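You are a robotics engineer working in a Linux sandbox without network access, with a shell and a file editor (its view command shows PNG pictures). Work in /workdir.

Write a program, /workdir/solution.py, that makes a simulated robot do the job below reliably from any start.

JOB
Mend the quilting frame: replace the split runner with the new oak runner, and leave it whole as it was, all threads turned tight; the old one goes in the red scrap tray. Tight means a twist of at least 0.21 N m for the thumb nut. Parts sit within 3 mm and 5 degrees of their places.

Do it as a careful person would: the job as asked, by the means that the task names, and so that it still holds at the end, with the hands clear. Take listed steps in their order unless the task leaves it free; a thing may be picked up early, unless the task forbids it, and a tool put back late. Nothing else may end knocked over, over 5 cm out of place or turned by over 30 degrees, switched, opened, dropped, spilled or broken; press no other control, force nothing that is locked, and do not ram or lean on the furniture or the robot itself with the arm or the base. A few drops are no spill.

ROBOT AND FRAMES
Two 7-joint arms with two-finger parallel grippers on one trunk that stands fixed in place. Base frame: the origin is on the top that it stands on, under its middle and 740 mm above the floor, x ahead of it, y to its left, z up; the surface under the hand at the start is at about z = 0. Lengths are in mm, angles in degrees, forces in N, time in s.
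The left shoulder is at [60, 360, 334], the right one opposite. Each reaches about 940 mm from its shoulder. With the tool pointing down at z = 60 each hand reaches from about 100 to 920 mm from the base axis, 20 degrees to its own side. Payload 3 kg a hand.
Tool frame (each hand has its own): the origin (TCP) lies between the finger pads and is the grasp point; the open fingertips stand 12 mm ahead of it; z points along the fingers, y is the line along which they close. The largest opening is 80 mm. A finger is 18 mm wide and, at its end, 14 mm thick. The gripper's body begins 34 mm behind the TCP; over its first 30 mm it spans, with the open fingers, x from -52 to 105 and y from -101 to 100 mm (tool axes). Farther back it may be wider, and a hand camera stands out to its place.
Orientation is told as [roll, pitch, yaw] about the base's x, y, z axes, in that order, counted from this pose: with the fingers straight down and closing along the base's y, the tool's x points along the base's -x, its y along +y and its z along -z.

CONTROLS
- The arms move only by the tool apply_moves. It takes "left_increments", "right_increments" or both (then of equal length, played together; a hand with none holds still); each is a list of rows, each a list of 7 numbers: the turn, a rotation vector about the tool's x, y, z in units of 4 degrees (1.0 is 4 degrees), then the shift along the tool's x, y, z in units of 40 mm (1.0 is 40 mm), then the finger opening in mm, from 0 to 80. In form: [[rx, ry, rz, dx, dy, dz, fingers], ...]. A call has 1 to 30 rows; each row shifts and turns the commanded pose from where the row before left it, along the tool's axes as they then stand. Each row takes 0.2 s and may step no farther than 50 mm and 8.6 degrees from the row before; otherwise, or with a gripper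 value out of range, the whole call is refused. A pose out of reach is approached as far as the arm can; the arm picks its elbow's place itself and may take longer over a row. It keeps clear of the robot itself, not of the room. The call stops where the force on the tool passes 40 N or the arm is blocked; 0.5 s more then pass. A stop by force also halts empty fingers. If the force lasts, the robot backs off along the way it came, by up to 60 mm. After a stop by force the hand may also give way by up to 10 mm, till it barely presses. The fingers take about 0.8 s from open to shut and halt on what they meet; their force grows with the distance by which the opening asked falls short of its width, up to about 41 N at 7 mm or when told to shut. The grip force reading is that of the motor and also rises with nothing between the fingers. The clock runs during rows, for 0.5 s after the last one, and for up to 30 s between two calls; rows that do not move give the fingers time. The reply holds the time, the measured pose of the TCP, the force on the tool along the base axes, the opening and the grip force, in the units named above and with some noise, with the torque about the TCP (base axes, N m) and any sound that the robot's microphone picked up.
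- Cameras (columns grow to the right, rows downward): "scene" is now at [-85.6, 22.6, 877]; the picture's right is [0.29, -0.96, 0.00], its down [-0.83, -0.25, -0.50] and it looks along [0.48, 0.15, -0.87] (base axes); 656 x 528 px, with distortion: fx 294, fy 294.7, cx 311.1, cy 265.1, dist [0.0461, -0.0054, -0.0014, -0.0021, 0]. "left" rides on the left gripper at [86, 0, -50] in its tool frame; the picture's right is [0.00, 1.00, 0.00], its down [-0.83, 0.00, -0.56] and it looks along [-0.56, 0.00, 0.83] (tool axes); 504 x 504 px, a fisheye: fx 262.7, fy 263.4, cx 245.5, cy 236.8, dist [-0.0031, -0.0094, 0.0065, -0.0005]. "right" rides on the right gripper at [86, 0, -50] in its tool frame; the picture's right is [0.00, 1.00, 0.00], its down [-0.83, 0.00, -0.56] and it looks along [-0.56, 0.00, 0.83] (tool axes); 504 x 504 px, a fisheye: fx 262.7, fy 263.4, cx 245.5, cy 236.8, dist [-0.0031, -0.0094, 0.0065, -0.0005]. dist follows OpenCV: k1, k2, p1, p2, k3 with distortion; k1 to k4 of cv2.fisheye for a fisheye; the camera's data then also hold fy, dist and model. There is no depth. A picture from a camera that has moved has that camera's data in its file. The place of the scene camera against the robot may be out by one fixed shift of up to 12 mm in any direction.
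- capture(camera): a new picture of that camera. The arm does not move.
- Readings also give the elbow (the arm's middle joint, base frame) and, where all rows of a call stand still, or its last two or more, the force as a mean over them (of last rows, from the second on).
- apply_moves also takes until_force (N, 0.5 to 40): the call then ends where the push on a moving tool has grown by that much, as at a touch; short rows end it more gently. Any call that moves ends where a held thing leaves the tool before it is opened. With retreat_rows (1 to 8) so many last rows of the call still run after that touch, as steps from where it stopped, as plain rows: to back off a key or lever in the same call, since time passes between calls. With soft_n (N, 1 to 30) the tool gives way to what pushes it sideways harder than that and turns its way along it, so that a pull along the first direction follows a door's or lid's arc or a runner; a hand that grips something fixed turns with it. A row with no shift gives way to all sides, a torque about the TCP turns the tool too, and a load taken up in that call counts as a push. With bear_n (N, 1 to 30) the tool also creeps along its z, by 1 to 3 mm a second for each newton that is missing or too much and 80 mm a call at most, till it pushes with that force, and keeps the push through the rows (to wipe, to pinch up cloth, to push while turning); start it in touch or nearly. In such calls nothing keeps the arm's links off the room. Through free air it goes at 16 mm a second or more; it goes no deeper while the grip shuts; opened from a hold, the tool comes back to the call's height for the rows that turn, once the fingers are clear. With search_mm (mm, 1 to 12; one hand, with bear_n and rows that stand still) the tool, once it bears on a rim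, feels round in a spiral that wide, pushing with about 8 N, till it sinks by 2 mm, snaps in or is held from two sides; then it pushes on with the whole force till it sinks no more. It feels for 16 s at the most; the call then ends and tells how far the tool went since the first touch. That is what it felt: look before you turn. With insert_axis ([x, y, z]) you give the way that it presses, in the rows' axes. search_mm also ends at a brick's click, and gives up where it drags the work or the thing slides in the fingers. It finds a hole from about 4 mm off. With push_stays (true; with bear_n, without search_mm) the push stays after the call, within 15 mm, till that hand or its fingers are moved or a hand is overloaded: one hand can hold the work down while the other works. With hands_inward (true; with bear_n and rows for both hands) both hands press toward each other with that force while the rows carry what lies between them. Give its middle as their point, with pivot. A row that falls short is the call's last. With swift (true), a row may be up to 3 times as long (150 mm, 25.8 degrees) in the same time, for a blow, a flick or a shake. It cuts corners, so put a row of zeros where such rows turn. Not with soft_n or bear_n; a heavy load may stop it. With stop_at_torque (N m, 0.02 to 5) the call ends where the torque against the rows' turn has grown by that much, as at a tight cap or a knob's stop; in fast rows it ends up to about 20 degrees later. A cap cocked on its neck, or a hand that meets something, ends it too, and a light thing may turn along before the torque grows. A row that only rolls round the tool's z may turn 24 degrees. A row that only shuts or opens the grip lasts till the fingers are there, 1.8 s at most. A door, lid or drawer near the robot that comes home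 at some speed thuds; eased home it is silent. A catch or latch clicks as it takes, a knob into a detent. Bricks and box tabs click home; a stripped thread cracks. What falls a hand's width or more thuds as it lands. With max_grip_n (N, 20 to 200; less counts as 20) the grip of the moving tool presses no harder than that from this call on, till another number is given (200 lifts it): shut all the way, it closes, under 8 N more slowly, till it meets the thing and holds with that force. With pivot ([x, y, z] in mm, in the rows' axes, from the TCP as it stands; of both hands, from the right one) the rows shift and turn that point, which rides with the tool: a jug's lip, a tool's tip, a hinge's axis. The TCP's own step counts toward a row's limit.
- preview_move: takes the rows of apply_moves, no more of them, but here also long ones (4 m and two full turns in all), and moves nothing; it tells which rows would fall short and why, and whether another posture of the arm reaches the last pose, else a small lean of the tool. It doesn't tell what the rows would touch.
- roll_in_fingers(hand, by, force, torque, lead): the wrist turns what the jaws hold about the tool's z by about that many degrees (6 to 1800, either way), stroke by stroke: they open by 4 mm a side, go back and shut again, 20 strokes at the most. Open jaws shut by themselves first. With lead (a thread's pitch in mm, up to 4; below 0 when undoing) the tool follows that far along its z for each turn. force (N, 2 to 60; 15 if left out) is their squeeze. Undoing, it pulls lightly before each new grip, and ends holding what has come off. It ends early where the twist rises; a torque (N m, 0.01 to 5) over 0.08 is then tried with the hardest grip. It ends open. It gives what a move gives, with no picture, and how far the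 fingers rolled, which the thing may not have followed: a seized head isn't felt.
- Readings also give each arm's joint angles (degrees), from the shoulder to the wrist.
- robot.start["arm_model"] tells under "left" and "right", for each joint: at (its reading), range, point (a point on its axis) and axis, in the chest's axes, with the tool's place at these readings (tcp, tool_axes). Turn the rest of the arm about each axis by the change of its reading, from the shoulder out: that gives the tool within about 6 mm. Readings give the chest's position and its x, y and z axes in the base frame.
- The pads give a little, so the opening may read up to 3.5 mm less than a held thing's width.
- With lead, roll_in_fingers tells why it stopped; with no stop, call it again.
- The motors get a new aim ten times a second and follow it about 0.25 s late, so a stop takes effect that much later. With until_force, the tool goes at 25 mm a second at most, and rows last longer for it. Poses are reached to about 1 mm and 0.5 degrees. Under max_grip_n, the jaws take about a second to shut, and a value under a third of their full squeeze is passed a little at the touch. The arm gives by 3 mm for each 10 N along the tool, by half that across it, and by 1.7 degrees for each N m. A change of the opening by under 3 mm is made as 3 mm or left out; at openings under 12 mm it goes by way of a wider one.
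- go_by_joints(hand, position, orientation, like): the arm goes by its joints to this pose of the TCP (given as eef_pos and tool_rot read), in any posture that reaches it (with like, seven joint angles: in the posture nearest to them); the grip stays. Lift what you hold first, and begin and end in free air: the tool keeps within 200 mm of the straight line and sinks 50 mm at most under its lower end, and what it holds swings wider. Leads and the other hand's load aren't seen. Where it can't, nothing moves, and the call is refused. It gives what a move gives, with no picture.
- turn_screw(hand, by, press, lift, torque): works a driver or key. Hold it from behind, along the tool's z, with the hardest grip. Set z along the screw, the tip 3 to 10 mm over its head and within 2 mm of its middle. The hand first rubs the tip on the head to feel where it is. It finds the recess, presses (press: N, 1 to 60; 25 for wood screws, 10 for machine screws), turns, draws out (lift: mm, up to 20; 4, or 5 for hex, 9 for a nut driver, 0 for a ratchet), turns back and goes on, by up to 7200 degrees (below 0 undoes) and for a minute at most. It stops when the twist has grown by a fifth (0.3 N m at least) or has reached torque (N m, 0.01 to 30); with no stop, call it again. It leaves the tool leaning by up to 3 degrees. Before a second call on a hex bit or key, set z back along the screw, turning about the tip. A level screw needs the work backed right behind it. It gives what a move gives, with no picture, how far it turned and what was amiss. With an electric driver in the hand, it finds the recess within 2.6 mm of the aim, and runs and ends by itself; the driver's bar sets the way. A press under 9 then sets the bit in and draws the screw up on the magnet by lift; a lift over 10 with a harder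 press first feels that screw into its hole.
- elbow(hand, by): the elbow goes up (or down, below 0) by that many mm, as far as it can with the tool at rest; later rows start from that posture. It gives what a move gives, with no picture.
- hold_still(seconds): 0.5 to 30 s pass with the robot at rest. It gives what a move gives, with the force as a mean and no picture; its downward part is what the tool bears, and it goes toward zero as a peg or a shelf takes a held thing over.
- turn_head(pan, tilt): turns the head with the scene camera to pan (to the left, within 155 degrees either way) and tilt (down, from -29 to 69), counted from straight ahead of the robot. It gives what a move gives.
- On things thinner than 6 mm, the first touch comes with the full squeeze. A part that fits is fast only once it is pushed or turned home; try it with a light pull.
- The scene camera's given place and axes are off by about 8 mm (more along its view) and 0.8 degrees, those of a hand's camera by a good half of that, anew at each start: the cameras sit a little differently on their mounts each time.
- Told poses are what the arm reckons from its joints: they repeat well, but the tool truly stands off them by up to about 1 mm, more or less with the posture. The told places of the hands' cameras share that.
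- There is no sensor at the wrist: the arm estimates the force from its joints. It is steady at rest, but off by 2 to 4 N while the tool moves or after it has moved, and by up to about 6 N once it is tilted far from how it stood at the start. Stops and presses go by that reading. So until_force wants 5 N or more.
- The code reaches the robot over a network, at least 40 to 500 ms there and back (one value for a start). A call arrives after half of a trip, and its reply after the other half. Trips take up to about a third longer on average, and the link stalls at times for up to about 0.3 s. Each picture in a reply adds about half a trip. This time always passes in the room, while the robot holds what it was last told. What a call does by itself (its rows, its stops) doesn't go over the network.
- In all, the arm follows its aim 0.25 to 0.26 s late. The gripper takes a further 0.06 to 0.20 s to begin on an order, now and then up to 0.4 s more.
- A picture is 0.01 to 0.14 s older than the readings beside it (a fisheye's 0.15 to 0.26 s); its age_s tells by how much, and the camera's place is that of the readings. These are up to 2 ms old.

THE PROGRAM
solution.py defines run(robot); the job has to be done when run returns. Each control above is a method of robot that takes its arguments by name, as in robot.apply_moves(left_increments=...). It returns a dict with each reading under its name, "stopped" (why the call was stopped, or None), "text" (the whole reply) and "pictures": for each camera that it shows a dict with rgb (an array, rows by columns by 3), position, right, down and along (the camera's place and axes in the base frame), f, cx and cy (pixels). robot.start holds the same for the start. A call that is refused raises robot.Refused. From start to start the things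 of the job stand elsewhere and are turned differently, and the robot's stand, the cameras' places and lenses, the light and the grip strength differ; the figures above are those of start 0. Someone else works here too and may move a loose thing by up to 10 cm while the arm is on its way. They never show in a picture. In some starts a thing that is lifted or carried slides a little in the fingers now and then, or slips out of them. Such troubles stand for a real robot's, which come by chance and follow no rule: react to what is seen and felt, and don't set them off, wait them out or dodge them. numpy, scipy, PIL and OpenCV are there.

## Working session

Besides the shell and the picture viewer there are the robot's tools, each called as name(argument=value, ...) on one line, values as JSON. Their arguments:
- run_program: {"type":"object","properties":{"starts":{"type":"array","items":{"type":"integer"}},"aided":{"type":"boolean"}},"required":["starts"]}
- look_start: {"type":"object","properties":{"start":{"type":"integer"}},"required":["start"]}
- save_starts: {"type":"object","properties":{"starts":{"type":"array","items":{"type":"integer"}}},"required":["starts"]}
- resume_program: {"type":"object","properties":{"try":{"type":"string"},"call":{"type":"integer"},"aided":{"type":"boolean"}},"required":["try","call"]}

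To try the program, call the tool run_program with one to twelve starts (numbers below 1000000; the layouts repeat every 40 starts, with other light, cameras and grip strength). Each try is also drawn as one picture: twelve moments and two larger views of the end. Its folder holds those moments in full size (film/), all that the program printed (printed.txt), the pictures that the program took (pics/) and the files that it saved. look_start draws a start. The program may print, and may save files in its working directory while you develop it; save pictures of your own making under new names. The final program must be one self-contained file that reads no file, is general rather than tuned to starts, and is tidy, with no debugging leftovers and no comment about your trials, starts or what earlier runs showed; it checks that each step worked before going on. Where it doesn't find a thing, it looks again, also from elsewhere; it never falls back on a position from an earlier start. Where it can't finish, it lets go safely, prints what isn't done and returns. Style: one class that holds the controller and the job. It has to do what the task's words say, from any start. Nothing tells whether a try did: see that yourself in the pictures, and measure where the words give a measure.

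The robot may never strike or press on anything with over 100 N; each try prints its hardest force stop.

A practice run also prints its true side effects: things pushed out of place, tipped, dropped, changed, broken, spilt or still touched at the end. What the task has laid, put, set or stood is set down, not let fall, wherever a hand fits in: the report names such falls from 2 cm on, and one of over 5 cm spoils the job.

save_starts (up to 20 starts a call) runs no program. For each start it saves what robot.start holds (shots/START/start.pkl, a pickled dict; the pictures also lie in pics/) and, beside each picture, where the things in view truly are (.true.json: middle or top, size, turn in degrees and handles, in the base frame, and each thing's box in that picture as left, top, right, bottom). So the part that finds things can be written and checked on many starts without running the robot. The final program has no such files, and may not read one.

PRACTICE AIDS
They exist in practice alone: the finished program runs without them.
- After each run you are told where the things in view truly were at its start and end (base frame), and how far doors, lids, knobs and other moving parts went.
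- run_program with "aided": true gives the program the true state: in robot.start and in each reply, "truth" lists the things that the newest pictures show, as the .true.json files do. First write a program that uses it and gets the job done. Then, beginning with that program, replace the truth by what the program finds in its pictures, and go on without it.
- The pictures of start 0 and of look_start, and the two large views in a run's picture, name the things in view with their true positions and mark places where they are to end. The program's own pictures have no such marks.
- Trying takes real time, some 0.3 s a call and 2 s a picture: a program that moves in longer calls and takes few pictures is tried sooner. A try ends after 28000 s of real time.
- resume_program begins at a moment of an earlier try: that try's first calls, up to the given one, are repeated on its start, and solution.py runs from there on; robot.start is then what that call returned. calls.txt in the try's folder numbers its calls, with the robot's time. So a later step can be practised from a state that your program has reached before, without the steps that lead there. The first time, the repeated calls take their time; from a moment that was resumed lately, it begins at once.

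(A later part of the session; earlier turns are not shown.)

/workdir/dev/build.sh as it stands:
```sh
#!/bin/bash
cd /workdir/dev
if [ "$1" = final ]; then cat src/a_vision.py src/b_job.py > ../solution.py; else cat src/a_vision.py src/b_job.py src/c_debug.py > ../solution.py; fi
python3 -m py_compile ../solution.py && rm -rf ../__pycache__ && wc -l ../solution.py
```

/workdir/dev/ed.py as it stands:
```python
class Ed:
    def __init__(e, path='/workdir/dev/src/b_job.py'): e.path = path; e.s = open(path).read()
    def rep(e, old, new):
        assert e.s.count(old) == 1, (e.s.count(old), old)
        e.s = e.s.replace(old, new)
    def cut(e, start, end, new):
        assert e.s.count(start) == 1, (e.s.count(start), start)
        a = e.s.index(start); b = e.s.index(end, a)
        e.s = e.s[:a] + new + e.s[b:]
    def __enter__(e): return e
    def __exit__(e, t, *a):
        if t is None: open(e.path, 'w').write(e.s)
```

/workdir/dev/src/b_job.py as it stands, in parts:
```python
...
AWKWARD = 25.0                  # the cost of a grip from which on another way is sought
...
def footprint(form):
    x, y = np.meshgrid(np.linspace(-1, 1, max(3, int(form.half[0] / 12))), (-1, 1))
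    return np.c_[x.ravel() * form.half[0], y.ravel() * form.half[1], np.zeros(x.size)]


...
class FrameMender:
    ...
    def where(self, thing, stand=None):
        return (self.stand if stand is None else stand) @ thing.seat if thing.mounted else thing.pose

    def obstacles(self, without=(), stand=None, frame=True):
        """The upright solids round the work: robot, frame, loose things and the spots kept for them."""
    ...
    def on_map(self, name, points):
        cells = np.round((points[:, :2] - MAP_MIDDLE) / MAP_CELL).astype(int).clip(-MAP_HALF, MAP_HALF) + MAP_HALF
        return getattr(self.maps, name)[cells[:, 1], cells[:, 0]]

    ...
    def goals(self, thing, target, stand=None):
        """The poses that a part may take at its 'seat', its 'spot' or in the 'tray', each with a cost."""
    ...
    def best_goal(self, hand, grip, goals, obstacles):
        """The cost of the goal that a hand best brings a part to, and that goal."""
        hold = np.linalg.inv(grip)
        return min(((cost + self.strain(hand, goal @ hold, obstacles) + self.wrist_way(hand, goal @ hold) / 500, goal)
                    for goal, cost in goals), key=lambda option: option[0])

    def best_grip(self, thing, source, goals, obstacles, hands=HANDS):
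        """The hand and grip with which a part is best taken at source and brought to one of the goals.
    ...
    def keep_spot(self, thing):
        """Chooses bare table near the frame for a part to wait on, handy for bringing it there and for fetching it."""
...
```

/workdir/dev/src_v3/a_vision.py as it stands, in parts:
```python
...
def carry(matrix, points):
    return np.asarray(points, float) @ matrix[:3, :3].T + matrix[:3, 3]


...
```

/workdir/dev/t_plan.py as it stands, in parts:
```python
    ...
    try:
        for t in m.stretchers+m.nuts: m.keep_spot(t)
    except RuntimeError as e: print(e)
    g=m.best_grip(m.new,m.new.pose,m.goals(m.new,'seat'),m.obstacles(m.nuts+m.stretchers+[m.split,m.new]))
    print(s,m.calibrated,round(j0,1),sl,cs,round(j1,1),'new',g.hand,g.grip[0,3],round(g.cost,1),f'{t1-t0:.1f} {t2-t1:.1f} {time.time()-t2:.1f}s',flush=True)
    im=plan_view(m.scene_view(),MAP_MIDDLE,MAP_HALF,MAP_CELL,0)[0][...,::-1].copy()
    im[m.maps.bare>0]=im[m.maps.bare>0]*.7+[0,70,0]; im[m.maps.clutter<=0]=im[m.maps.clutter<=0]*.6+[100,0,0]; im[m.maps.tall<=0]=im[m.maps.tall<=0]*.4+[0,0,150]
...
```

```bash
cd /workdir/dev; cat > e2.py <<'EOF'
from ed import Ed
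with Ed() as e:
    e.rep("min(onward[k % 2], 2 * AWKWARD)", "min(onward[k % 2], AWKWARD + 5)")
    e.rep('''            goals, obstacles = self.goals(thing, target), self.obstacles([thing, self.tray])
            if self.best_goal(hand, thing.grip, goals, obstacles)[0] > 2 * AWKWARD:
''', '''            obstacles = self.obstacles([thing, self.tray])
            cost, goal = self.best_goal(hand, thing.grip, self.goals(thing, target), obstacles)
            if cost > AWKWARD and self.best_grip(thing, goal, [], obstacles).hand != hand:
''')
EOF
python3 e2.py; ./build.sh
python3 - <<'EOF'
s=open('t_plan.py').read()
s=s.replace("        for t in m.stretchers+m.nuts: m.keep_spot(t)\n","        for t in m.stretchers+m.nuts: m.keep_spot(t)\n        sp=[]\n        for t in m.stretchers+m.nuts:\n            ob=m.obstacles([t]); a=m.best_grip(t,m.where(t),m.goals(t,'spot'),ob); b=m.best_grip(t,t.spot,m.goals(t,'seat'),ob); sp.append('%d/%d/%d'%(a.cost,b.cost,m.on_map('beyond',carry(t.spot,footprint(t.form))).max()))\n")
s=s.replace("round(g.cost,1),f'","round(g.cost,1),' '.join(sp),f'")
open('t_plan.py','w').write(s)
EOF
(python3 t_plan.py $(seq 0 19) > p0.txt 2>&1 &  python3 t_plan.py $(seq 20 39) > p1.txt 2>&1; wait); cat p0.txt p1.txt
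```

```text
1493 ../solution.py
0 {'left'} 88.4 [(1, 90)] [('left', 0)] 3.3 new left 0.0 0.5 0/0/0 0/0/0 0/48/0 1/53/0 0/26/0 0/47/136 3.1 2.1 5.0s
1 {'right'} 5.1 [] [] 5.1 new left 0.0 1.4 0/0/0 0/0/0 0/0/21 0/0/75 0/0/0 1/56/0 3.1 0.2 1.9s
2 {'right'} 7.2 [] [] 7.2 new right -60.0 4.4 0/0/0 0/0/35 0/47/0 0/0/63 0/0/35 1/79/35 3.2 0.2 3.8s
   SIGHT new runner
3 {'right'} 19.6 [(0, 30)] [('right', 0)] 2.3 new right 0.0 0.4 0/0/45 0/0/75 0/53/0 0/0/65 0/0/100 0/0/120 2.9 0.2 7.4s
4 {'right'} 268.0 [(0, 30), (1, -60)] [('right', 0), ('right', 0)] 4.4 new left 0.0 1.4 1/1/0 0/0/155 0/53/0 0/26/24 0/55/139 1/4/0 3.1 3.2 6.3s
5 {'right'} 428.7 [(1, 150)] [('left', 27)] 9.4 new left 0.0 1.5 1/1/15 1/1/0 1/8/0 0/0/0 1/81/75 6/121/0 2.4 17.5 5.4s
6 {'right'} 128.4 [(0, 30)] [('right', 0)] 5.2 new left 0.0 1.4 0/0/0 0/0/30 0/53/0 0/54/0 0/0/21 1/44/65 3.2 0.5 3.2s
7 {'right'} 4.3 [] [] 4.3 new left 0.0 1.4 0/0/0 0/1/75 0/20/0 0/49/80 0/50/0 1/1/0 3.0 0.2 5.8s
8 {'right'} 134.2 [(1, -60)] [('right', 0)] 22.7 new right 20.0 5.5 0/0/85 14/14/145 0/60/30 0/0/55 0/110/90 1/51/35 3.3 10.6 7.3s
   SIGHT new runner
9 {'right'} 46.4 [(1, 60)] [('right', 0)] 2.2 new right 0.0 0.4 0/0/75 0/0/0 0/54/0 0/49/0 0/0/60 0/0/60 2.7 0.8 4.7s
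10 {'left'} 2.3 [] [] 2.3 new left 0.0 0.5 0/0/0 0/0/0 0/80/0 0/0/0 0/75/0 0/54/0 3.0 0.2 4.6s
11 {'left'} 124.4 [(1, 60)] [('left', 0)] 2.4 new left 0.0 0.4 0/0/0 0/0/10 0/27/10 0/37/42 0/48/0 0/50/50 2.4 1.2 2.9s
12 {'right'} 72.3 [(0, 60)] [('right', 0)] 4.1 new right 0.0 0.3 0/0/20 1/1/25 0/55/0 0/0/55 0/0/69 1/1/92 2.7 0.5 2.7s
13 {'right'} 31.4 [(1, 30)] [('right', 0)] 4.1 new right 0.0 0.4 0/0/5 1/1/80 0/0/0 0/0/35 1/50/0 7/41/85 2.1 0.3 4.3s
14 {'right'} 3.3 [] [] 3.3 new right 0.0 0.4 0/0/45 0/0/97 0/54/65 1/52/0 0/46/92 0/4/15 2.6 0.2 6.4s
15 {'right'} 55.8 [(1, 60)] [('right', 0)] 8.1 new right 0.0 0.3 0/0/0 1/1/76 0/54/0 0/0/0 0/0/0 5/63/70 3.3 1.7 4.1s
16 {'right'} 88.4 [(0, 30)] [('right', 15)] 55.7 new right 0.0 27.9 0/0/70 1/4/75 0/0/72 0/0/86 25/0/90 1/1/104 2.1 10.6 6.1s
17 {'right'} 4.3 [] [] 4.3 new left 0.0 1.4 0/0/0 1/1/79 0/28/81 0/49/85 0/48/77 1/49/0 2.4 0.2 5.2s
18 {'left'} 207.7 [(0, 30), (1, 120)] [('left', 0), ('left', 0)] 2.3 new left 0.0 0.4 0/0/0 0/0/0 0/90/0 0/0/0 0/0/0 0/11/0 2.5 7.6 3.4s
19 {'right'} 26.9 [(1, -30)] [('right', 0)] 4.4 new left 0.0 1.4 1/1/80 1/1/132 0/50/94 0/50/120 0/15/125 0/40/133 2.3 0.3 4.8s
20 {'left'} 284.2 [(0, 30), (1, 120)] [('left', 0), ('left', 0)] 2.3 new left 0.0 0.4 0/0/0 0/0/0 0/0/0 0/0/0 0/0/0 0/65/0 3.6 11.0 7.4s
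21 {'right'} 102.6 [(1, -60)] [('right', 0)] 4.3 new left 0.0 1.4 1/1/83 1/1/111 0/28/0 1/1/0 0/47/88 0/0/107 3.4 0.9 7.7s
22 {'right'} 4.6 [] [] 4.6 new right 0.0 0.4 0/0/80 2/2/45 0/0/45 0/0/65 3/12/95 1/51/30 3.5 0.1 5.4s
23 {'right'} 140.0 [(0, 90)] [('right', 0)] 4.1 new right 0.0 0.3 0/0/0 1/1/74 0/0/0 0/0/30 1/41/40 0/67/0 2.9 1.0 4.7s
24 {'right'} 32.3 [(1, -30)] [('right', 0)] 3.3 new right 0.0 0.4 0/0/60 0/0/70 0/48/0 0/0/70 0/0/70 1/19/90 2.8 0.3 5.1s
25 {'right'} 143.2 [(1, -60)] [('right', 0)] 4.5 new left 0.0 1.4 1/1/87 0/0/152 0/44/97 1/1/94 0/0/121 1/1/104 2.7 0.7 7.3s
26 {'right'} 4.1 [] [] 4.1 new right 0.0 0.4 0/0/0 1/1/53 0/30/65 0/0/65 0/53/0 1/49/0 2.7 0.1 5.1s
   SIGHT new runner
27 {'right'} 372.7 [(0, 30), (1, -90)] [('right', 0), ('right', 0)] 16.4 new left -60.0 13.3 1/1/94 1/1/151 0/55/21 1/4/31 0/50/163 1/1/97 3.3 9.0 7.8s
28 {'right'} 5.3 [] [] 5.3 new right 0.0 0.4 16/16/46 1/1/126 0/65/0 0/0/5 1/54/80 1/51/0 2.7 0.2 6.0s
29 {'right'} 11.0 [(0, -60)] [('right', 0)] 2.2 new right 0.0 0.5 0/0/0 0/0/99 0/46/0 0/50/65 0/0/55 0/0/72 2.8 0.5 5.7s
30 {'right'} 3.3 [] [] 3.3 new right 0.0 0.4 0/0/70 0/0/66 0/35/0 0/0/53 0/0/95 1/71/95 1.9 0.1 4.3s
31 {'right'} 75.1 [(0, 30)] [('right', 0)] 5.1 new right 0.0 0.3 0/0/0 1/1/37 0/54/0 0/54/0 1/48/0 1/51/0 2.6 0.6 2.5s
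32 {'right'} 46.3 [(0, -60)] [('right', 1)] 4.2 new right 0.0 0.3 0/0/80 1/1/80 3/76/0 0/42/0 0/21/90 1/1/115 2.2 0.4 5.3s
33 {'right'} 5.1 [] [] 5.1 new left 0.0 1.4 0/0/0 0/0/35 0/14/0 0/10/63 0/0/5 1/71/0 2.5 0.2 1.9s
34 {'right'} 54.4 [(0, -30)] [('right', 0)] 3.8 new right 20.0 1.7 0/0/70 1/1/75 0/15/60 0/39/0 0/48/85 0/0/80 2.7 0.2 5.6s
35 {'right'} 52.3 [(1, -60)] [('right', 0)] 2.3 new right 0.0 0.4 0/0/70 1/1/85 0/0/35 0/0/62 0/0/85 0/0/90 2.8 0.4 5.1s
36 {'right'} 2.4 [] [] 2.4 new right 0.0 0.5 0/0/25 0/0/80 0/10/10 0/0/66 2/38/0 0/36/0 2.4 0.1 4.8s
37 {'left'} 11.4 [(1, 30)] [('left', 0)] 2.4 new left 0.0 0.5 0/0/0 0/6/0 0/0/0 1/28/0 0/49/79 0/0/0 3.1 1.0 4.3s
   SIGHT new runner
38 {'right'} 153.2 [(0, 90)] [('right', 0)] 4.1 new right 0.0 0.3 0/0/28 1/1/36 0/54/0 0/0/30 0/86/0 5/58/0 3.3 1.0 4.3s
39 {'right'} 208.9 [(0, 120)] [('right', 0)] 4.5 new right -20.0 1.7 0/0/0 0/0/0 0/49/0 0/51/28 0/70/15 1/51/95 3.1 1.4 3.8s
```

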